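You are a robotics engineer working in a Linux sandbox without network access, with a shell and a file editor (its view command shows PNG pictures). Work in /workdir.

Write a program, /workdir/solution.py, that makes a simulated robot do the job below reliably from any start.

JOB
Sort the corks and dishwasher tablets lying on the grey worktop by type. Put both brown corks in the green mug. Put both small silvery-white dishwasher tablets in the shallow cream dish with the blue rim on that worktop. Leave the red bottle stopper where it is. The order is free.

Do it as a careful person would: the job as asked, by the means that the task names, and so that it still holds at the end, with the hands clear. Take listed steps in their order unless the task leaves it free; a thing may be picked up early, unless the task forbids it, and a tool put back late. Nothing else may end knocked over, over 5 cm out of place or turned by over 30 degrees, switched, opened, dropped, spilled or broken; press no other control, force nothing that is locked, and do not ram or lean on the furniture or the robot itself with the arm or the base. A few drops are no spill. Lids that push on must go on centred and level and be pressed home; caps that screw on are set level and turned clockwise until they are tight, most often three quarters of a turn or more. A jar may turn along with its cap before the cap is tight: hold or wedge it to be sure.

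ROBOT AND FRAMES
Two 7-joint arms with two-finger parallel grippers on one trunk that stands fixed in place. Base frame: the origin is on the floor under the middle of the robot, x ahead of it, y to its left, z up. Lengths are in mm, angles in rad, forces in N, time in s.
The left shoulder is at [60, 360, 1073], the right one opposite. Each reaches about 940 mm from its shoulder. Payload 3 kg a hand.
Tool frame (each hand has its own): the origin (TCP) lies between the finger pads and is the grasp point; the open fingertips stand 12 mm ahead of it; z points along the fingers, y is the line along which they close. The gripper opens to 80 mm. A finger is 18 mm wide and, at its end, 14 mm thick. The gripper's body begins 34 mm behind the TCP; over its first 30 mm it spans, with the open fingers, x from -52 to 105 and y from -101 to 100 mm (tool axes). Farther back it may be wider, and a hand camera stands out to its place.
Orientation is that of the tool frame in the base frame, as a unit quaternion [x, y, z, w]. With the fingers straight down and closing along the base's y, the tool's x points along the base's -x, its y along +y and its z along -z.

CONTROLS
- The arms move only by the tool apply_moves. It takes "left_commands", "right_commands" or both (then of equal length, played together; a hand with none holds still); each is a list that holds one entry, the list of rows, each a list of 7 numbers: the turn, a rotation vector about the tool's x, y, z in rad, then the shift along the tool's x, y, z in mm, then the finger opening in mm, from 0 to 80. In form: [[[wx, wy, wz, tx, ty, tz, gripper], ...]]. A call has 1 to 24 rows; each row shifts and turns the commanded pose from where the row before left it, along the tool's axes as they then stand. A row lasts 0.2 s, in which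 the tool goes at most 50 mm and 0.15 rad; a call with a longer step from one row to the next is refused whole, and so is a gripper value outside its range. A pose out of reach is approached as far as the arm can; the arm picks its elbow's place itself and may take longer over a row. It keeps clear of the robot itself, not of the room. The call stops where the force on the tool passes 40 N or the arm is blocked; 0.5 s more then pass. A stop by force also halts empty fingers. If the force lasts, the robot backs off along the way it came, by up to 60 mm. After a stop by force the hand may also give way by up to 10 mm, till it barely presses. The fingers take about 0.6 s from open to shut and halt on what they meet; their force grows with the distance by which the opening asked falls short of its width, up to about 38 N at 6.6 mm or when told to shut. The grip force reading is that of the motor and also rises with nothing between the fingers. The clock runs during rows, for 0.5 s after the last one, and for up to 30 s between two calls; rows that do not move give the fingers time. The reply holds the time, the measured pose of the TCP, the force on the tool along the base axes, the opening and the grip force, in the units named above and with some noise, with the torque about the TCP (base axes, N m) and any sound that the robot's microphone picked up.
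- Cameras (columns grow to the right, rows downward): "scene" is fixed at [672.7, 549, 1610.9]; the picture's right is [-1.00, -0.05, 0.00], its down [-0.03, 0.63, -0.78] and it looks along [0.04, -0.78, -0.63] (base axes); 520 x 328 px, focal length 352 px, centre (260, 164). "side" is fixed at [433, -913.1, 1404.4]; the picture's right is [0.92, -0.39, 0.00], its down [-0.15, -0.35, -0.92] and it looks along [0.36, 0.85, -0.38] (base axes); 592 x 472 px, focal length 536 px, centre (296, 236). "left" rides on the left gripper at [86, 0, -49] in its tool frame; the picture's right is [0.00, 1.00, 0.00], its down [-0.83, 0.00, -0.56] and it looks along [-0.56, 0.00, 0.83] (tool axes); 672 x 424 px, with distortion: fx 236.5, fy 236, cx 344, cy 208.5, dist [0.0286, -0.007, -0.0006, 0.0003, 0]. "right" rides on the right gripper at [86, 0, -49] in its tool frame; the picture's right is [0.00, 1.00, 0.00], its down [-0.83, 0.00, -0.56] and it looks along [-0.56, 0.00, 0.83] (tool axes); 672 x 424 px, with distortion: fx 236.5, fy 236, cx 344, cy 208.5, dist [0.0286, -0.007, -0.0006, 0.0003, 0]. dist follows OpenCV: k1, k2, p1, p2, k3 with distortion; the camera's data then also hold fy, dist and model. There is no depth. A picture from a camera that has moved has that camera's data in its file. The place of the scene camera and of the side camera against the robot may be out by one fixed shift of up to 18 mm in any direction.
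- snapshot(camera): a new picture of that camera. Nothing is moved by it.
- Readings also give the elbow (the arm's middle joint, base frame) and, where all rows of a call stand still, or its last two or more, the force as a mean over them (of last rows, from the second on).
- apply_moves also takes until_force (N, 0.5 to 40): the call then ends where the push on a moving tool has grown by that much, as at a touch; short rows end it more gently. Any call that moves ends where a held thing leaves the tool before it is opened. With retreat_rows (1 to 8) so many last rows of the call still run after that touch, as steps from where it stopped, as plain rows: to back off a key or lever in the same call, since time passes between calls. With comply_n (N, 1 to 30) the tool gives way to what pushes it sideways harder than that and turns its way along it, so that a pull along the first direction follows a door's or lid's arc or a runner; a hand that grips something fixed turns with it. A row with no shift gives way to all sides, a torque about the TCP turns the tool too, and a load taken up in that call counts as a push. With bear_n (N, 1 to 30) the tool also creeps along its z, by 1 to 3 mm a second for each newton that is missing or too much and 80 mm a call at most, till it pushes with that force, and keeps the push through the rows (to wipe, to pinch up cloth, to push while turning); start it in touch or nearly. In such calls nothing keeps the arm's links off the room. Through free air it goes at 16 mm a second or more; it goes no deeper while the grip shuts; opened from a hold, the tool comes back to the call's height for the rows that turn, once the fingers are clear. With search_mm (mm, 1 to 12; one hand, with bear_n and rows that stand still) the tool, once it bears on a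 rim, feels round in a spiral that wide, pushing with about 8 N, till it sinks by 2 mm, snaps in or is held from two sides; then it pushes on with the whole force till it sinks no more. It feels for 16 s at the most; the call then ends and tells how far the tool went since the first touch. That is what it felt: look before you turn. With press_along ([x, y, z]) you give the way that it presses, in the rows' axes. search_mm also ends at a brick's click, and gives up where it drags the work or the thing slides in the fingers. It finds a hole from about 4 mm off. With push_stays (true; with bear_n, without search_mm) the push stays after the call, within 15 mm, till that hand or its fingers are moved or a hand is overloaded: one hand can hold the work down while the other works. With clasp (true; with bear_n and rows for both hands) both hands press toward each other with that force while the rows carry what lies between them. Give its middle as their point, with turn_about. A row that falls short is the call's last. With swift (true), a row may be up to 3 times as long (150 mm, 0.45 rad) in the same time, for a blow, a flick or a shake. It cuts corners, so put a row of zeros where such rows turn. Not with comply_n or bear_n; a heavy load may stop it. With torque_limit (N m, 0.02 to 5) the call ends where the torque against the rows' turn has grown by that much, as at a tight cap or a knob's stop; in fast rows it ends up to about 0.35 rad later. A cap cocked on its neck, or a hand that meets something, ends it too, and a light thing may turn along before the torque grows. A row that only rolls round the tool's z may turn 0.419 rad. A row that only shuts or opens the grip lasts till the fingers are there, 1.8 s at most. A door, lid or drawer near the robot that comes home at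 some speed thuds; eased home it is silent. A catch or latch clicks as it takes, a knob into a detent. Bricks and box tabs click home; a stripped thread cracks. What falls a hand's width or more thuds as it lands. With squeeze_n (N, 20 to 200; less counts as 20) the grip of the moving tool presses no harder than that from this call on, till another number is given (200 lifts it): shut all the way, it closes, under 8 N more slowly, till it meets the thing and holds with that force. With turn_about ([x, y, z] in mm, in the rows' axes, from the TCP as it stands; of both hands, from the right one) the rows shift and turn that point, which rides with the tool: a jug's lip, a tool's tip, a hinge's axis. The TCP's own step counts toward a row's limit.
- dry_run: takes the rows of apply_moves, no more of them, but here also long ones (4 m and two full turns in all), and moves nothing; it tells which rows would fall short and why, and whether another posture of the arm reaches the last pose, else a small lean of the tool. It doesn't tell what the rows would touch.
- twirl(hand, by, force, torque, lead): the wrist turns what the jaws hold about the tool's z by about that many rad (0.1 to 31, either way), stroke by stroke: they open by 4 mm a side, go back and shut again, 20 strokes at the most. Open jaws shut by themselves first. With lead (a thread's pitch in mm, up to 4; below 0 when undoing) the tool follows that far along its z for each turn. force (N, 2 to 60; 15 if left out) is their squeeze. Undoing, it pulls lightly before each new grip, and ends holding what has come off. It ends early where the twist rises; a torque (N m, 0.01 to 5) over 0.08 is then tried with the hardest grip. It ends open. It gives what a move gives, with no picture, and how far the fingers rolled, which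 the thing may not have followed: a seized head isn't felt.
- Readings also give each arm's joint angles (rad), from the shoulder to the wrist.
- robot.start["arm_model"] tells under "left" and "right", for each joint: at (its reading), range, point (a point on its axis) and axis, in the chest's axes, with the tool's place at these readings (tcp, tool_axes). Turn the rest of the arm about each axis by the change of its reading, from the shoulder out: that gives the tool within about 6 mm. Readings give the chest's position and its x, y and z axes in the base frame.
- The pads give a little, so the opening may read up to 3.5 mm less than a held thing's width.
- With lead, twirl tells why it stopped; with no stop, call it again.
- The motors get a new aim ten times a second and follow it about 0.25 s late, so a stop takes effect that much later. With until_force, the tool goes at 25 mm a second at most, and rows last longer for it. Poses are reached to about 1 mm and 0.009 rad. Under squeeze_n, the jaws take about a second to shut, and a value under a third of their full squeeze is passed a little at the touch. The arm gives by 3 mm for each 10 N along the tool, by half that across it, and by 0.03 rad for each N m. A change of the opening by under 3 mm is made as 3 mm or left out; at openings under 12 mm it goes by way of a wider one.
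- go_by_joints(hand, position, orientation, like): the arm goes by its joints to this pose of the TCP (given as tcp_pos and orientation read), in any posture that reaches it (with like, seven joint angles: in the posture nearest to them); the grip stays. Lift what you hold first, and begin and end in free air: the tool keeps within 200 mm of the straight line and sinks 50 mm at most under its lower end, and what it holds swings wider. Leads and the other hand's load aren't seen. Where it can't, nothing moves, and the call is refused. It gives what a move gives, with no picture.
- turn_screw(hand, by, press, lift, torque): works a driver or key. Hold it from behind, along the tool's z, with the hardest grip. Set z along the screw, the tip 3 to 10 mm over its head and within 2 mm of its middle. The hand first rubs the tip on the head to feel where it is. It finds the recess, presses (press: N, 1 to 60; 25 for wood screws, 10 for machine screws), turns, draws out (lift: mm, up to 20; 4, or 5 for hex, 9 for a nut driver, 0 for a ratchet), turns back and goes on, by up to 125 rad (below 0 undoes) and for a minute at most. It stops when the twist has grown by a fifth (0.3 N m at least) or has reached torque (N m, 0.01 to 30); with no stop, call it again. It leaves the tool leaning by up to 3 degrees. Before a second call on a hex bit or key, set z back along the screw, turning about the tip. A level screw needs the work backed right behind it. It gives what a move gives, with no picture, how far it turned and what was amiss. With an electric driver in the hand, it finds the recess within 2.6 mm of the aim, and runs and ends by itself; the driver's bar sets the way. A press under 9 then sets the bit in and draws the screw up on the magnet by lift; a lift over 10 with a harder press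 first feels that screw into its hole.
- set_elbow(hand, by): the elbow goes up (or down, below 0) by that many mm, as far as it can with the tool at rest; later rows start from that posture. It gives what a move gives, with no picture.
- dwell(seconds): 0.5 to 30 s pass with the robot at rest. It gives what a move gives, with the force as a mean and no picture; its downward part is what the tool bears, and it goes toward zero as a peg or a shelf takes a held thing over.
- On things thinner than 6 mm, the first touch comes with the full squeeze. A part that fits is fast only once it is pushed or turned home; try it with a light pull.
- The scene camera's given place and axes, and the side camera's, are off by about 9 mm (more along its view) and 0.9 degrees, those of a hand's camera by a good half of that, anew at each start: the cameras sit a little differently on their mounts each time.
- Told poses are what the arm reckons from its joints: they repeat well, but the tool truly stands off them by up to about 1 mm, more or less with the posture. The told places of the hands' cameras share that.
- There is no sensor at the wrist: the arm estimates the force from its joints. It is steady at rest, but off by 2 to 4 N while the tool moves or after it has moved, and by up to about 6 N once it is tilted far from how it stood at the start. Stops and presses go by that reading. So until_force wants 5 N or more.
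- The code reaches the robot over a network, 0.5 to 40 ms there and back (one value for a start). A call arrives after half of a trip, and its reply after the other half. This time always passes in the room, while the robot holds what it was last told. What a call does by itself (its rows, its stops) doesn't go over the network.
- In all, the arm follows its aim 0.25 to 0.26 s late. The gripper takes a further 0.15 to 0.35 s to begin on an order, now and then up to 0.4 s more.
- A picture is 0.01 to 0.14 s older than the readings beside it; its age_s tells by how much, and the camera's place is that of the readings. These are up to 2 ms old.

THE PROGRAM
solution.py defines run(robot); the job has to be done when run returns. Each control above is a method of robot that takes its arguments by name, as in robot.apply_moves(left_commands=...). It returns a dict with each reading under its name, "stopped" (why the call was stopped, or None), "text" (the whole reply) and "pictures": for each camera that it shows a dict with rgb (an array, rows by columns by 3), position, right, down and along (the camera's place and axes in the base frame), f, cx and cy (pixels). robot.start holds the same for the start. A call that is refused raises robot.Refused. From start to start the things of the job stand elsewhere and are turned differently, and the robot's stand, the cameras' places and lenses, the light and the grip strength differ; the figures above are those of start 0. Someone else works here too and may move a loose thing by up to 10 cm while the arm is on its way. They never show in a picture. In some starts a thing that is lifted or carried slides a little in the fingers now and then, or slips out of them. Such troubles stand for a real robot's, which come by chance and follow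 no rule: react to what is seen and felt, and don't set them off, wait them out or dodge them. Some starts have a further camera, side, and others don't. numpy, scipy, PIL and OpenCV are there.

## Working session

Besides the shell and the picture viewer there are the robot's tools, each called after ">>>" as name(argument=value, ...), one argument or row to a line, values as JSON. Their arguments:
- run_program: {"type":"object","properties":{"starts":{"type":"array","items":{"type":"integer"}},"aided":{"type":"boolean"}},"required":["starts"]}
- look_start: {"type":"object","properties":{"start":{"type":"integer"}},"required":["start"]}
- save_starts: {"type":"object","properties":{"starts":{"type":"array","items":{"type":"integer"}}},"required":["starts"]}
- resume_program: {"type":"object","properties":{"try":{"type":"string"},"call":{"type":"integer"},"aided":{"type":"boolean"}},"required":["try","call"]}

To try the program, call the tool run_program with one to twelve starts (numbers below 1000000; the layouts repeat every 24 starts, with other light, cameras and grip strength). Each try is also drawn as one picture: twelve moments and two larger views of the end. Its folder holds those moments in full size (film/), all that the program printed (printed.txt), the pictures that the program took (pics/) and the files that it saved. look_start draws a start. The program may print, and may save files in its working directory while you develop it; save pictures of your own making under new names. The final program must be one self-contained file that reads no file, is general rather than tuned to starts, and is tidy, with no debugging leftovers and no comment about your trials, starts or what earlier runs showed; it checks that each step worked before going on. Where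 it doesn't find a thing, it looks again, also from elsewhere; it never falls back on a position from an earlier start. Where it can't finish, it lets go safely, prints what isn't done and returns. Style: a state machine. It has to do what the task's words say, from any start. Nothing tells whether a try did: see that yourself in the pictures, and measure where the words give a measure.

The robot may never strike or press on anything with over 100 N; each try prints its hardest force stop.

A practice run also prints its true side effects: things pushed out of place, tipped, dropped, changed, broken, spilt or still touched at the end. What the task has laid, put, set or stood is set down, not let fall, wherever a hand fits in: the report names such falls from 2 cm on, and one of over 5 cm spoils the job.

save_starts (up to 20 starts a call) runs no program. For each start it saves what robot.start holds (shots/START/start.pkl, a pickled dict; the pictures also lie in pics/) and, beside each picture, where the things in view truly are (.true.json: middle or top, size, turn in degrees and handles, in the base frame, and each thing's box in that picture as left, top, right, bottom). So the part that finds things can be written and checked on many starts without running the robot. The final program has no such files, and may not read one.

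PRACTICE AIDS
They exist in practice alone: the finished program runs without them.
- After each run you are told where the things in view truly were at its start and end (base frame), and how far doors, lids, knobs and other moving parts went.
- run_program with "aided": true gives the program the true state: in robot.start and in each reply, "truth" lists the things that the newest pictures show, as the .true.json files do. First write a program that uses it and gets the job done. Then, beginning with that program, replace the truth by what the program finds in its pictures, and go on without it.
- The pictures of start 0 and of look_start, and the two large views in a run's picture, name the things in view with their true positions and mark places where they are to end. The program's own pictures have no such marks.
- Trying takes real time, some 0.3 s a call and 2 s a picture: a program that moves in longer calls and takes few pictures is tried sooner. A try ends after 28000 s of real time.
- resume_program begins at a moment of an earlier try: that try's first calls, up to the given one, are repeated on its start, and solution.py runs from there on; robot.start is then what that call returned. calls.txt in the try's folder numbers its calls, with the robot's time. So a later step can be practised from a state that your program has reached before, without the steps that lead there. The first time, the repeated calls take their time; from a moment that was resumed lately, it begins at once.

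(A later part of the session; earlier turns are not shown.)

```bash
cd /workdir; mkdir -p dev out; cat > dev/summ.py <<'E'
import pickle, json, glob, sys
import numpy as np
def truth(s):
    T={}
    for f in glob.glob(f'shots/{s}/pics/*.true.json'):
        for t in json.load(open(f))['things']:
            T[(t['name'],tuple(t['centre']))]=t
    return [T[k] for k in sorted(T)]
if __name__=='__main__':
  for s in range(24):
    st=pickle.load(open(f'shots/{s}/start.pkl','rb'))
    print('==',s,list(st['pictures']),st['left_tcp_pos'],st['right_tcp_pos'], st['chest position'])
    for t in truth(s):
        print('   ',t['name'][:22].ljust(22),t['centre'],t.get('size'),t.get('yaw'),t.get('tilt'),t.get('foot_top_z'),t.get('handles',''))
E
python3 dev/summ.py
cat > dev/mont.py <<'E'
import sys, cv2, numpy as np
def mont(files,out,cols=3,scale=1,labels=None):
    ims=[]
    for i,f in enumerate(files):
        im=cv2.imread(f) if isinstance(f,str) else f.copy()
        if scale!=1: im=cv2.resize(im,None,fx=scale,fy=scale,interpolation=cv2.INTER_CUBIC if scale>1 else cv2.INTER_AREA)
        if labels: cv2.putText(im,str(labels[i]),(4,18),0,0.6,(0,255,255),2)
        ims.append(im)
    h=max(i.shape[0] for i in ims); w=max(i.shape[1] for i in ims)
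    rows=(len(ims)+cols-1)//cols
    M=np.zeros((rows*h,cols*w,3),np.uint8)
    for k,i in enumerate(ims):
        M[k//cols*h:k//cols*h+i.shape[0],k%cols*w:k%cols*w+i.shape[1]]=i
    cv2.imwrite(out,M)
E
python3 -c "
import sys; sys.path.insert(0,'dev')
from mont import mont
for k in range(2):
    r=range(k*12,k*12+12)
    mont([f'shots/{s}/pics/000_side.png' for s in r],f'out/side{k}.png',4,0.8,list(r))
    mont([f'shots/{s}/pics/000_right.png' for s in r],f'out/right{k}.png',3,1,list(r))
    mont([f'shots/{s}/pics/000_left.png' for s in r],f'out/left{k}.png',3,1,list(r))
    mont([f'shots/{s}/pics/000_scene.png' for s in r],f'out/scene{k}.png',4,1,list(r))
"
```

```text
== 0 ['scene', 'right', 'left', 'side'] [476.3, 91.2, 1200.1] [486.2, -342.3, 1203.6] [0.0, -0.1, 1073.0]
    bottle stopper         [906.0, -252.0, 909.0] [36.0, 36.0, 30.0] 100.0 0 [894.0, 924.0] 
    cork                   [638.0, -150.0, 902.0] [24.0, 24.0, 44.0] -90.0 90 [887.0, 916.0] 
    cork                   [728.0, -330.0, 902.0] [24.0, 24.0, 44.0] -90.0 90 [887.0, 916.0] 
    dishwasher detergent t [736.0, -212.0, 897.0] [34.0, 22.0, 15.0] -109.0 0 [890.0, 905.0] 
    dishwasher detergent t [749.0, -114.0, 897.0] [34.0, 22.0, 15.0] -126.0 0 [890.0, 905.0] 
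    dishwasher tablet dish [690.0, 61.0, 902.0] [124.0, 124.0, 23.0] -113.0 0 [890.0, 913.0] 
    mug                    [956.0, -373.0, 942.0] [121.0, 82.0, 95.0] -70.0 0 [894.0, 989.0] [[975.0, -423.0, 948.0]]
    tea towel              [796.0, -507.0, 1126.0] None None None None 
== 1 ['scene', 'right', 'left', 'side'] [479.3, 78.9, 1256.3] [526.6, -340.4, 1212.1] [0.0, 0.1, 1072.8]
    bottle stopper         [915.0, -261.0, 909.0] [36.0, 36.0, 30.0] 144.0 0 [894.0, 924.0] 
    cork                   [638.0, -150.0, 902.0] [24.0, 24.0, 44.0] -90.0 90 [887.0, 916.0] 
    cork                   [728.0, -330.0, 902.0] [24.0, 24.0, 44.0] -90.0 90 [887.0, 916.0] 
    dishwasher detergent t [688.0, -86.0, 897.0] [34.0, 22.0, 15.0] 111.0 0 [890.0, 905.0] 
    dishwasher detergent t [789.0, -280.0, 897.0] [34.0, 22.0, 15.0] 138.0 0 [890.0, 905.0] 
    dishwasher tablet dish [662.0, 54.0, 902.0] [124.0, 124.0, 23.0] -136.0 0 [890.0, 913.0] 
    kitchen roll           [850.0, -165.0, 1002.0] [72.0, 68.0, 225.0] -90.0 0 [890.0, 1115.0] 
    mug                    [956.0, -373.0, 942.0] [121.0, 82.0, 95.0] -70.0 0 [894.0, 989.0] [[975.0, -423.0, 948.0]]
    tea towel              [796.0, -507.0, 1126.0] None None None None 
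== 2 ['scene', 'right', 'left', 'side'] [555.7, 67.5, 1249.5] [497.9, -432.8, 1248.6] [0.0, 0.0, 1072.9]
    battery table lamp     [909.0, 25.0, 1036.0] [156.0, 149.0, 292.0] -90.0 0 [890.0, 1182.0] 
    bottle stopper         [937.0, -301.0, 909.0] [36.0, 36.0, 30.0] 105.0 0 [894.0, 924.0] 
    cork                   [638.0, -200.0, 902.0] [24.0, 24.0, 44.0] -90.0 90 [887.0, 916.0] 
    cork                   [728.0, -380.0, 902.0] [24.0, 24.0, 44.0] -90.0 90 [887.0, 916.0] 
    dishwasher detergent t [663.0, -321.0, 897.0] [34.0, 22.0, 15.0] -63.0 0 [890.0, 905.0] 
    dishwasher detergent t [729.0, -181.0, 897.0] [34.0, 22.0, 15.0] -142.0 0 [890.0, 905.0] 
    dishwasher tablet dish [711.0, 8.0, 902.0] [124.0, 124.0, 23.0] 151.0 0 [890.0, 913.0] 
    mug                    [956.0, -423.0, 942.0] [121.0, 82.0, 95.0] -70.0 0 [894.0, 989.0] [[975.0, -473.0, 948.0]]
    tea towel              [796.0, -557.0, 1126.0] None None None None 
== 3 ['scene', 'right', 'left', 'side'] [484.4, 22.0, 1282.2] [476.7, -480.7, 1247.7] [-0.1, 0.0, 1073.0]
    bottle stopper         [925.0, -300.0, 909.0] [36.0, 36.0, 30.0] -90.0 0 [894.0, 924.0] 
    cork                   [638.0, -200.0, 902.0] [24.0, 24.0, 44.0] -90.0 90 [887.0, 916.0] 
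    cork                   [728.0, -380.0, 902.0] [24.0, 24.0, 44.0] -90.0 90 [887.0, 916.0] 
    dishwasher detergent t [691.0, -125.0, 897.0] [34.0, 22.0, 15.0] -99.0 0 [890.0, 905.0] 
    dishwasher detergent t [805.0, -334.0, 897.0] [34.0, 22.0, 15.0] -128.0 0 [890.0, 905.0] 
    dishwasher tablet dish [679.0, 1.0, 902.0] [124.0, 124.0, 23.0] -17.0 0 [890.0, 913.0] 
    mug                    [956.0, -423.0, 942.0] [121.0, 82.0, 95.0] -70.0 0 [894.0, 989.0] [[975.0, -473.0, 948.0]]
    tea towel              [796.0, -557.0, 1126.0] None None None None 
== 4 ['scene', 'right', 'left', 'side'] [512.1, 107.4, 1298.8] [437.9, -292.0, 1295.1] [-0.1, 0.2, 1072.8]
    bottle stopper         [932.0, -249.0, 909.0] [36.0, 36.0, 30.0] 36.0 0 [894.0, 924.0] 
    cork                   [638.0, -150.0, 902.0] [24.0, 24.0, 44.0] -90.0 90 [887.0, 916.0] 
    cork                   [728.0, -330.0, 902.0] [24.0, 24.0, 44.0] -90.0 90 [887.0, 916.0] 
    dishwasher detergent t [726.0, -36.0, 897.0] [34.0, 22.0, 15.0] -9.0 0 [890.0, 905.0] 
    dishwasher detergent t [746.0, -176.0, 897.0] [34.0, 22.0, 15.0] -133.0 0 [890.0, 905.0] 
    dishwasher tablet dish [689.0, 81.0, 902.0] [124.0, 124.0, 23.0] 93.0 0 [890.0, 913.0] 
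    mug                    [956.0, -373.0, 942.0] [121.0, 82.0, 95.0] -70.0 0 [894.0, 989.0] [[975.0, -423.0, 948.0]]
== 5 ['scene', 'right', 'left', 'side'] [514.5, 105.1, 1265.2] [484.5, -428.0, 1252.4] [0.1, 0.1, 1073.1]
    bottle stopper         [925.0, -250.0, 909.0] [36.0, 36.0, 30.0] -90.0 0 [894.0, 924.0] 
    cork                   [638.0, -150.0, 902.0] [24.0, 24.0, 44.0] -90.0 90 [887.0, 916.0] 
    cork                   [728.0, -330.0, 902.0] [24.0, 24.0, 44.0] -90.0 90 [887.0, 916.0] 
    dishwasher detergent t [656.0, -245.0, 897.0] [34.0, 22.0, 15.0] 82.0 0 [890.0, 905.0] 
    dishwasher detergent t [739.0, -111.0, 897.0] [34.0, 22.0, 15.0] 151.0 0 [890.0, 905.0] 
    dishwasher tablet dish [664.0, 70.0, 902.0] [124.0, 124.0, 23.0] 128.0 0 [890.0, 913.0] 
    mug                    [956.0, -373.0, 942.0] [121.0, 82.0, 95.0] -70.0 0 [894.0, 989.0] [[975.0, -423.0, 948.0]]
    tea towel              [796.0, -507.0, 1126.0] None None None None 
== 6 ['scene', 'right', 'left', 'side'] [560.3, 101.2, 1258.2] [483.9, -395.3, 1307.6] [0.0, -0.2, 1073.1]
    battery table lamp     [909.0, 25.0, 1036.0] [156.0, 149.0, 292.0] -90.0 0 [890.0, 1182.0] 
    bottle stopper         [925.0, -300.0, 909.0] [36.0, 36.0, 30.0] -90.0 0 [894.0, 924.0] 
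    cork                   [638.0, -200.0, 902.0] [24.0, 24.0, 44.0] -90.0 90 [887.0, 916.0] 
    cork                   [728.0, -380.0, 902.0] [24.0, 24.0, 44.0] -90.0 90 [887.0, 916.0] 
    dishwasher detergent t [778.0, -229.0, 897.0] [34.0, 22.0, 15.0] -56.0 0 [890.0, 905.0] 
    dishwasher detergent t [802.0, -95.0, 897.0] [34.0, 22.0, 15.0] -78.0 0 [890.0, 905.0] 
    dishwasher tablet dish [701.0, 7.0, 902.0] [124.0, 124.0, 23.0] 83.0 0 [890.0, 913.0] 
    mug                    [956.0, -423.0, 942.0] [121.0, 82.0, 95.0] -70.0 0 [894.0, 989.0] [[975.0, -473.0, 948.0]]
    tea towel              [796.0, -557.0, 1126.0] None None None None 
== 7 ['scene', 'right', 'left', 'side'] [548.1, 15.8, 1238.1] [407.7, -341.4, 1307.2] [-0.3, -0.2, 1073.1]
    battery table lamp     [909.0, 25.0, 1036.0] [156.0, 149.0, 292.0] -90.0 0 [890.0, 1182.0] 
    bottle stopper         [934.0, -298.0, 909.0] [36.0, 36.0, 30.0] 37.0 0 [894.0, 924.0] 
    cork                   [638.0, -200.0, 902.0] [24.0, 24.0, 44.0] -90.0 90 [887.0, 916.0] 
    cork                   [728.0, -380.0, 902.0] [24.0, 24.0, 44.0] -90.0 90 [887.0, 916.0] 
    dishwasher detergent t [666.0, -148.0, 897.0] [34.0, 22.0, 15.0] 113.0 0 [890.0, 905.0] 
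    dishwasher detergent t [763.0, -333.0, 897.0] [34.0, 22.0, 15.0] 81.0 0 [890.0, 905.0] 
    dishwasher tablet dish [695.0, 3.0, 902.0] [124.0, 124.0, 23.0] -145.0 0 [890.0, 913.0] 
    kitchen roll           [850.0, -215.0, 1002.0] [72.0, 68.0, 225.0] -90.0 0 [890.0, 1115.0] 
    mug                    [956.0, -423.0, 942.0] [121.0, 82.0, 95.0] -70.0 0 [894.0, 989.0] [[975.0, -473.0, 948.0]]
== 8 ['scene', 'right', 'left', 'side'] [484.1, 37.8, 1270.8] [442.2, -373.4, 1292.5] [-0.2, -0.0, 1073.1]
    bottle stopper         [934.0, -297.0, 909.0] [36.0, 36.0, 30.0] 61.0 0 [894.0, 924.0] 
    cork                   [638.0, -200.0, 902.0] [24.0, 24.0, 44.0] -90.0 90 [887.0, 916.0] 
    cork                   [728.0, -380.0, 902.0] [24.0, 24.0, 44.0] -90.0 90 [887.0, 916.0] 
    dishwasher detergent t [657.0, -97.0, 897.0] [34.0, 22.0, 15.0] 110.0 0 [890.0, 905.0] 
    dishwasher detergent t [691.0, -254.0, 897.0] [34.0, 22.0, 15.0] 96.0 0 [890.0, 905.0] 
    dishwasher tablet dish [685.0, 33.0, 902.0] [124.0, 124.0, 23.0] -44.0 0 [890.0, 913.0] 
    mug                    [956.0, -423.0, 942.0] [121.0, 82.0, 95.0] -70.0 0 [894.0, 989.0] [[975.0, -473.0, 948.0]]
    tea towel              [796.0, -557.0, 1126.0] None None None None 
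== 9 ['scene', 'right', 'left', 'side'] [473.0, 108.5, 1288.6] [507.5, -339.2, 1289.1] [-0.0, 0.2, 1073.0]
    bottle stopper         [975.0, -250.0, 909.0] [36.0, 36.0, 30.0] -90.0 0 [894.0, 924.0] 
    cork                   [688.0, -150.0, 902.0] [24.0, 24.0, 44.0] -90.0 90 [887.0, 916.0] 
    cork                   [778.0, -330.0, 902.0] [24.0, 24.0, 44.0] -90.0 90 [887.0, 916.0] 
    dishwasher detergent t [796.0, -52.0, 897.0] [34.0, 22.0, 15.0] -8.0 0 [890.0, 905.0] 
    dishwasher detergent t [814.0, -274.0, 897.0] [34.0, 22.0, 15.0] 42.0 0 [890.0, 905.0] 
    dishwasher tablet dish [750.0, 80.0, 902.0] [124.0, 124.0, 23.0] -43.0 0 [890.0, 913.0] 
    mug                    [1006.0, -373.0, 942.0] [121.0, 82.0, 95.0] -70.0 0 [894.0, 989.0] [[1025.0, -423.0, 948.0]]
    tea towel              [846.0, -507.0, 1126.0] None None None None 
== 10 ['scene', 'right', 'left', 'side'] [473.0, 108.3, 1288.7] [432.9, -283.9, 1272.7] [-0.1, 0.1, 1073.2]
    bottle stopper         [930.0, -231.0, 909.0] [36.0, 36.0, 30.0] 81.0 0 [894.0, 924.0] 
    cork                   [638.0, -150.0, 902.0] [24.0, 24.0, 44.0] -90.0 90 [887.0, 916.0] 
    cork                   [728.0, -330.0, 902.0] [24.0, 24.0, 44.0] -90.0 90 [887.0, 916.0] 
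    dishwasher detergent t [783.0, -108.0, 897.0] [34.0, 22.0, 15.0] 53.0 0 [890.0, 905.0] 
    dishwasher detergent t [805.0, -285.0, 897.0] [34.0, 22.0, 15.0] 91.0 0 [890.0, 905.0] 
    dishwasher tablet dish [741.0, 36.0, 902.0] [124.0, 124.0, 23.0] 7.0 0 [890.0, 913.0] 
    mug                    [956.0, -373.0, 942.0] [121.0, 82.0, 95.0] -70.0 0 [894.0, 989.0] [[975.0, -423.0, 948.0]]
== 11 ['scene', 'right', 'left', 'side'] [559.4, 8.4, 1260.5] [448.1, -370.4, 1265.0] [0.1, -0.0, 1072.9]
    battery table lamp     [909.0, 25.0, 1036.0] [156.0, 149.0, 292.0] -90.0 0 [890.0, 1182.0] 
    bottle stopper         [925.0, -300.0, 909.0] [36.0, 36.0, 30.0] -90.0 0 [894.0, 924.0] 
    cork                   [638.0, -200.0, 902.0] [24.0, 24.0, 44.0] -90.0 90 [887.0, 916.0] 
    cork                   [728.0, -380.0, 902.0] [24.0, 24.0, 44.0] -90.0 90 [887.0, 916.0] 
    dishwasher detergent t [746.0, -75.0, 897.0] [34.0, 22.0, 15.0] -164.0 0 [890.0, 905.0] 
    dishwasher detergent t [753.0, -309.0, 897.0] [34.0, 22.0, 15.0] 157.0 0 [890.0, 905.0] 
    dishwasher tablet dish [730.0, 20.0, 902.0] [124.0, 124.0, 23.0] -90.0 0 [890.0, 913.0] 
    kitchen roll           [850.0, -215.0, 1002.0] [72.0, 68.0, 225.0] -90.0 0 [890.0, 1115.0] 
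    mug                    [956.0, -423.0, 942.0] [121.0, 82.0, 95.0] -70.0 0 [894.0, 989.0] [[975.0, -473.0, 948.0]]
    tea towel              [796.0, -557.0, 1126.0] None None None None 
== 12 ['scene', 'right', 'left', 'side'] [480.7, 63.6, 1279.2] [410.1, -314.4, 1296.5] [-0.1, -0.1, 1072.9]
    bottle stopper         [925.0, -250.0, 909.0] [36.0, 36.0, 30.0] -90.0 0 [894.0, 924.0] 
    cork                   [638.0, -150.0, 902.0] [24.0, 24.0, 44.0] -90.0 90 [887.0, 916.0] 
    cork                   [728.0, -330.0, 902.0] [24.0, 24.0, 44.0] -90.0 90 [887.0, 916.0] 
    dishwasher detergent t [723.0, -185.0, 897.0] [34.0, 22.0, 15.0] 48.0 0 [890.0, 905.0] 
    dishwasher detergent t [784.0, 26.0, 897.0] [34.0, 22.0, 15.0] 87.0 0 [890.0, 905.0] 
    dishwasher tablet dish [673.0, 59.0, 902.0] [124.0, 124.0, 23.0] 12.0 0 [890.0, 913.0] 
    mug                    [956.0, -373.0, 942.0] [121.0, 82.0, 95.0] -70.0 0 [894.0, 989.0] [[975.0, -423.0, 948.0]]
== 13 ['scene', 'right', 'left', 'side'] [549.2, 116.8, 1278.9] [471.9, -304.9, 1234.5] [-0.1, 0.0, 1073.1]
    bottle stopper         [920.0, -264.0, 909.0] [36.0, 36.0, 30.0] 87.0 0 [894.0, 924.0] 
    cork                   [638.0, -150.0, 902.0] [24.0, 24.0, 44.0] -90.0 90 [887.0, 916.0] 
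    cork                   [728.0, -330.0, 902.0] [24.0, 24.0, 44.0] -90.0 90 [887.0, 916.0] 
    dishwasher detergent t [761.0, -99.0, 897.0] [34.0, 22.0, 15.0] 141.0 0 [890.0, 905.0] 
    dishwasher detergent t [764.0, -211.0, 897.0] [34.0, 22.0, 15.0] -75.0 0 [890.0, 905.0] 
    dishwasher tablet dish [713.0, 93.0, 902.0] [124.0, 124.0, 23.0] 19.0 0 [890.0, 913.0] 
    mug                    [956.0, -373.0, 942.0] [121.0, 82.0, 95.0] -70.0 0 [894.0, 989.0] [[975.0, -423.0, 948.0]]
    tea towel              [796.0, -507.0, 1126.0] None None None None 
== 14 ['scene', 'right', 'left', 'side'] [618.2, 52.7, 1214.1] [544.4, -404.4, 1266.7] [0.0, 0.2, 1073.1]
    battery table lamp     [909.0, 75.0, 1036.0] [156.0, 149.0, 292.0] -90.0 0 [890.0, 1182.0] 
    bottle stopper         [925.0, -250.0, 909.0] [36.0, 36.0, 30.0] -90.0 0 [894.0, 924.0] 
    cork                   [638.0, -150.0, 902.0] [24.0, 24.0, 44.0] -90.0 90 [887.0, 916.0] 
    cork                   [728.0, -330.0, 902.0] [24.0, 24.0, 44.0] -90.0 90 [887.0, 916.0] 
    dishwasher detergent t [688.0, -93.0, 897.0] [34.0, 22.0, 15.0] -123.0 0 [890.0, 905.0] 
    dishwasher detergent t [794.0, -261.0, 897.0] [34.0, 22.0, 15.0] -76.0 0 [890.0, 905.0] 
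    dishwasher tablet dish [692.0, 78.0, 902.0] [124.0, 124.0, 23.0] -133.0 0 [890.0, 913.0] 
    kitchen roll           [850.0, -165.0, 1002.0] [72.0, 68.0, 225.0] -90.0 0 [890.0, 1115.0] 
    lamp button            [865.0, 75.0, 908.0] None None None None [[865.0, 75.0, 914.0]]
    mug                    [956.0, -373.0, 942.0] [121.0, 82.0, 95.0] -70.0 0 [894.0, 989.0] [[975.0, -423.0, 948.0]]
    tea towel              [796.0, -507.0, 1126.0] None None None None 
== 15 ['scene', 'right', 'left', 'side'] [483.4, 42.2, 1309.1] [517.5, -449.1, 1280.4] [0.1, 0.1, 1073.0]
    bottle stopper         [925.0, -250.0, 909.0] [36.0, 36.0, 30.0] -90.0 0 [894.0, 924.0] 
    cork                   [638.0, -150.0, 902.0] [24.0, 24.0, 44.0] -90.0 90 [887.0, 916.0] 
    cork                   [728.0, -330.0, 902.0] [24.0, 24.0, 44.0] -90.0 90 [887.0, 916.0] 
    dishwasher detergent t [665.0, -244.0, 897.0] [34.0, 22.0, 15.0] -139.0 0 [890.0, 905.0] 
    dishwasher detergent t [680.0, -57.0, 897.0] [34.0, 22.0, 15.0] 18.0 0 [890.0, 905.0] 
    dishwasher tablet dish [739.0, 77.0, 902.0] [124.0, 124.0, 23.0] -5.0 0 [890.0, 913.0] 
    mug                    [956.0, -373.0, 942.0] [121.0, 82.0, 95.0] -70.0 0 [894.0, 989.0] [[975.0, -423.0, 948.0]]
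    tea towel              [796.0, -507.0, 1126.0] None None None None 
== 16 ['scene', 'right', 'left', 'side'] [525.9, 39.4, 1276.7] [457.6, -420.0, 1238.3] [-0.1, 0.1, 1073.0]
    bottle stopper         [912.0, -307.0, 909.0] [36.0, 36.0, 30.0] 147.0 0 [894.0, 924.0] 
    cork                   [638.0, -200.0, 902.0] [24.0, 24.0, 44.0] -90.0 90 [887.0, 916.0] 
    cork                   [728.0, -380.0, 902.0] [24.0, 24.0, 44.0] -90.0 90 [887.0, 916.0] 
    dishwasher detergent t [693.0, -93.0, 897.0] [34.0, 22.0, 15.0] -10.0 0 [890.0, 905.0] 
    dishwasher detergent t [721.0, -311.0, 897.0] [34.0, 22.0, 15.0] -102.0 0 [890.0, 905.0] 
    dishwasher tablet dish [730.0, 20.0, 902.0] [124.0, 124.0, 23.0] -90.0 0 [890.0, 913.0] 
    mug                    [956.0, -423.0, 942.0] [121.0, 82.0, 95.0] -70.0 0 [894.0, 989.0] [[975.0, -473.0, 948.0]]
    tea towel              [796.0, -557.0, 1126.0] None None None None 
== 17 ['scene', 'right', 'left', 'side'] [482.9, 50.5, 1305.3] [571.8, -362.8, 1221.3] [-0.1, 0.0, 1073.2]
    bottle stopper         [925.0, -250.0, 909.0] [36.0, 36.0, 30.0] -90.0 0 [894.0, 924.0] 
    cork                   [638.0, -150.0, 902.0] [24.0, 24.0, 44.0] -90.0 90 [887.0, 916.0] 
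    cork                   [728.0, -330.0, 902.0] [24.0, 24.0, 44.0] -90.0 90 [887.0, 916.0] 
    dishwasher detergent t [714.0, -276.0, 897.0] [34.0, 22.0, 15.0] 172.0 0 [890.0, 905.0] 
    dishwasher detergent t [793.0, -91.0, 897.0] [34.0, 22.0, 15.0] -34.0 0 [890.0, 905.0] 
    dishwasher tablet dish [683.0, 71.0, 902.0] [124.0, 124.0, 23.0] 86.0 0 [890.0, 913.0] 
    kitchen roll           [850.0, -165.0, 1002.0] [72.0, 68.0, 225.0] -90.0 0 [890.0, 1115.0] 
    lid                    [1010.0, -265.0, 1227.0] [30.0, 30.0, 16.0] -102.0 0 [1219.0, 1235.0] 
    mug                    [956.0, -373.0, 942.0] [121.0, 82.0, 95.0] -70.0 0 [894.0, 989.0] [[975.0, -423.0, 948.0]]
    tea towel              [796.0, -507.0, 1126.0] None None None None 
== 18 ['scene', 'right', 'left', 'side'] [476.2, 92.6, 1300.9] [499.4, -350.2, 1235.3] [-0.1, -0.0, 1073.1]
    bottle stopper         [930.0, -319.0, 909.0] [36.0, 36.0, 30.0] 90.0 0 [894.0, 924.0] 
    cork                   [638.0, -200.0, 902.0] [24.0, 24.0, 44.0] -90.0 90 [887.0, 916.0] 
    cork                   [728.0, -380.0, 902.0] [24.0, 24.0, 44.0] -90.0 90 [887.0, 916.0] 
    dishwasher detergent t [660.0, -103.0, 897.0] [34.0, 22.0, 15.0] 71.0 0 [890.0, 905.0] 
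    dishwasher detergent t [741.0, -260.0, 897.0] [34.0, 22.0, 15.0] -57.0 0 [890.0, 905.0] 
    dishwasher tablet dish [693.0, 15.0, 902.0] [124.0, 124.0, 23.0] -123.0 0 [890.0, 913.0] 
    kitchen roll           [850.0, -215.0, 1002.0] [72.0, 68.0, 225.0] -90.0 0 [890.0, 1115.0] 
    mug                    [956.0, -423.0, 942.0] [121.0, 82.0, 95.0] -70.0 0 [894.0, 989.0] [[975.0, -473.0, 948.0]]
    tea towel              [796.0, -557.0, 1126.0] None None None None 
== 19 ['scene', 'right', 'left', 'side'] [518.0, 63.8, 1309.3] [442.1, -301.2, 1233.2] [-0.0, 0.0, 1073.0]
    bottle stopper         [909.0, -248.0, 909.0] [36.0, 36.0, 30.0] -96.0 0 [894.0, 924.0] 
    cork                   [638.0, -150.0, 902.0] [24.0, 24.0, 44.0] -90.0 90 [887.0, 916.0] 
    cork                   [728.0, -330.0, 902.0] [24.0, 24.0, 44.0] -90.0 90 [887.0, 916.0] 
    dishwasher detergent t [657.0, -229.0, 897.0] [34.0, 22.0, 15.0] -98.0 0 [890.0, 905.0] 
    dishwasher detergent t [715.0, -26.0, 897.0] [34.0, 22.0, 15.0] 163.0 0 [890.0, 905.0] 
    dishwasher tablet dish [709.0, 91.0, 902.0] [124.0, 124.0, 23.0] 153.0 0 [890.0, 913.0] 
    mug                    [956.0, -373.0, 942.0] [121.0, 82.0, 95.0] -70.0 0 [894.0, 989.0] [[975.0, -423.0, 948.0]]
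    tea towel              [796.0, -507.0, 1126.0] None None None None 
== 20 ['scene', 'right', 'left', 'side'] [483.5, 36.6, 1276.5] [559.9, -367.4, 1241.3] [0.1, -0.2, 1072.9]
    bottle stopper         [925.0, -250.0, 909.0] [36.0, 36.0, 30.0] -90.0 0 [894.0, 924.0] 
    cork                   [638.0, -150.0, 902.0] [24.0, 24.0, 44.0] -90.0 90 [887.0, 916.0] 
    cork                   [728.0, -330.0, 902.0] [24.0, 24.0, 44.0] -90.0 90 [887.0, 916.0] 
    dishwasher detergent t [660.0, -78.0, 897.0] [34.0, 22.0, 15.0] 138.0 0 [890.0, 905.0] 
    dishwasher detergent t [723.0, -189.0, 897.0] [34.0, 22.0, 15.0] -117.0 0 [890.0, 905.0] 
    dishwasher tablet dish [735.0, 86.0, 902.0] [124.0, 124.0, 23.0] 31.0 0 [890.0, 913.0] 
    kitchen roll           [850.0, -165.0, 1002.0] [72.0, 68.0, 225.0] -90.0 0 [890.0, 1115.0] 
    mug                    [956.0, -373.0, 942.0] [121.0, 82.0, 95.0] -70.0 0 [894.0, 989.0] [[975.0, -423.0, 948.0]]
    tea towel              [796.0, -507.0, 1126.0] None None None None 
== 21 ['scene', 'right', 'left', 'side'] [478.1, 87.2, 1279.9] [473.7, -309.2, 1210.6] [-0.1, 0.0, 1073.0]
    bottle stopper         [925.0, -250.0, 909.0] [36.0, 36.0, 30.0] -90.0 0 [894.0, 924.0] 
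    cork                   [638.0, -150.0, 902.0] [24.0, 24.0, 44.0] -90.0 90 [887.0, 916.0] 
    cork                   [728.0, -330.0, 902.0] [24.0, 24.0, 44.0] -90.0 90 [887.0, 916.0] 
    dishwasher detergent t [680.0, -57.0, 897.0] [34.0, 22.0, 15.0] 120.0 0 [890.0, 905.0] 
    dishwasher detergent t [735.0, -286.0, 897.0] [34.0, 22.0, 15.0] 7.0 0 [890.0, 905.0] 
    dishwasher tablet dish [720.0, 64.0, 902.0] [124.0, 124.0, 23.0] 49.0 0 [890.0, 913.0] 
    mug                    [956.0, -373.0, 942.0] [121.0, 82.0, 95.0] -70.0 0 [894.0, 989.0] [[975.0, -423.0, 948.0]]
    tea towel              [796.0, -507.0, 1126.0] None None None None 
== 22 ['scene', 'right', 'left', 'side'] [590.2, 118.8, 1262.6] [449.1, -313.4, 1251.7] [-0.2, -0.2, 1073.1]
    battery table lamp     [909.0, 75.0, 1036.0] [156.0, 149.0, 292.0] -90.0 0 [890.0, 1182.0] 
    bottle stopper         [925.0, -250.0, 909.0] [36.0, 36.0, 30.0] -90.0 0 [894.0, 924.0] 
    cork                   [638.0, -150.0, 902.0] [24.0, 24.0, 44.0] -90.0 90 [887.0, 916.0] 
    cork                   [728.0, -330.0, 902.0] [24.0, 24.0, 44.0] -90.0 90 [887.0, 916.0] 
    dishwasher detergent t [661.0, -306.0, 897.0] [34.0, 22.0, 15.0] 150.0 0 [890.0, 905.0] 
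    dishwasher detergent t [675.0, -89.0, 897.0] [34.0, 22.0, 15.0] 45.0 0 [890.0, 905.0] 
    dishwasher tablet dish [695.0, 52.0, 902.0] [124.0, 124.0, 23.0] 67.0 0 [890.0, 913.0] 
    lamp button            [865.0, 75.0, 908.0] None None None None [[865.0, 75.0, 914.0]]
    mug                    [956.0, -373.0, 942.0] [121.0, 82.0, 95.0] -70.0 0 [894.0, 989.0] [[975.0, -423.0, 948.0]]
    tea towel              [796.0, -507.0, 1126.0] None None None None 
== 23 ['scene', 'right', 'left', 'side'] [475.8, 95.2, 1230.5] [393.1, -343.8, 1282.1] [-0.1, 0.1, 1072.7]
    bottle stopper         [925.0, -250.0, 909.0] [36.0, 36.0, 30.0] -90.0 0 [894.0, 924.0] 
    cork                   [638.0, -150.0, 902.0] [24.0, 24.0, 44.0] -90.0 90 [887.0, 916.0] 
    cork                   [728.0, -330.0, 902.0] [24.0, 24.0, 44.0] -90.0 90 [887.0, 916.0] 
    dishwasher detergent t [695.0, -193.0, 897.0] [34.0, 22.0, 15.0] -63.0 0 [890.0, 905.0] 
    dishwasher detergent t [762.0, -38.0, 897.0] [34.0, 22.0, 15.0] -99.0 0 [890.0, 905.0] 
    dishwasher tablet dish [683.0, 78.0, 902.0] [124.0, 124.0, 23.0] 0.0 0 [890.0, 913.0] 
    mug                    [956.0, -373.0, 942.0] [121.0, 82.0, 95.0] -70.0 0 [894.0, 989.0] [[975.0, -423.0, 948.0]]
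```

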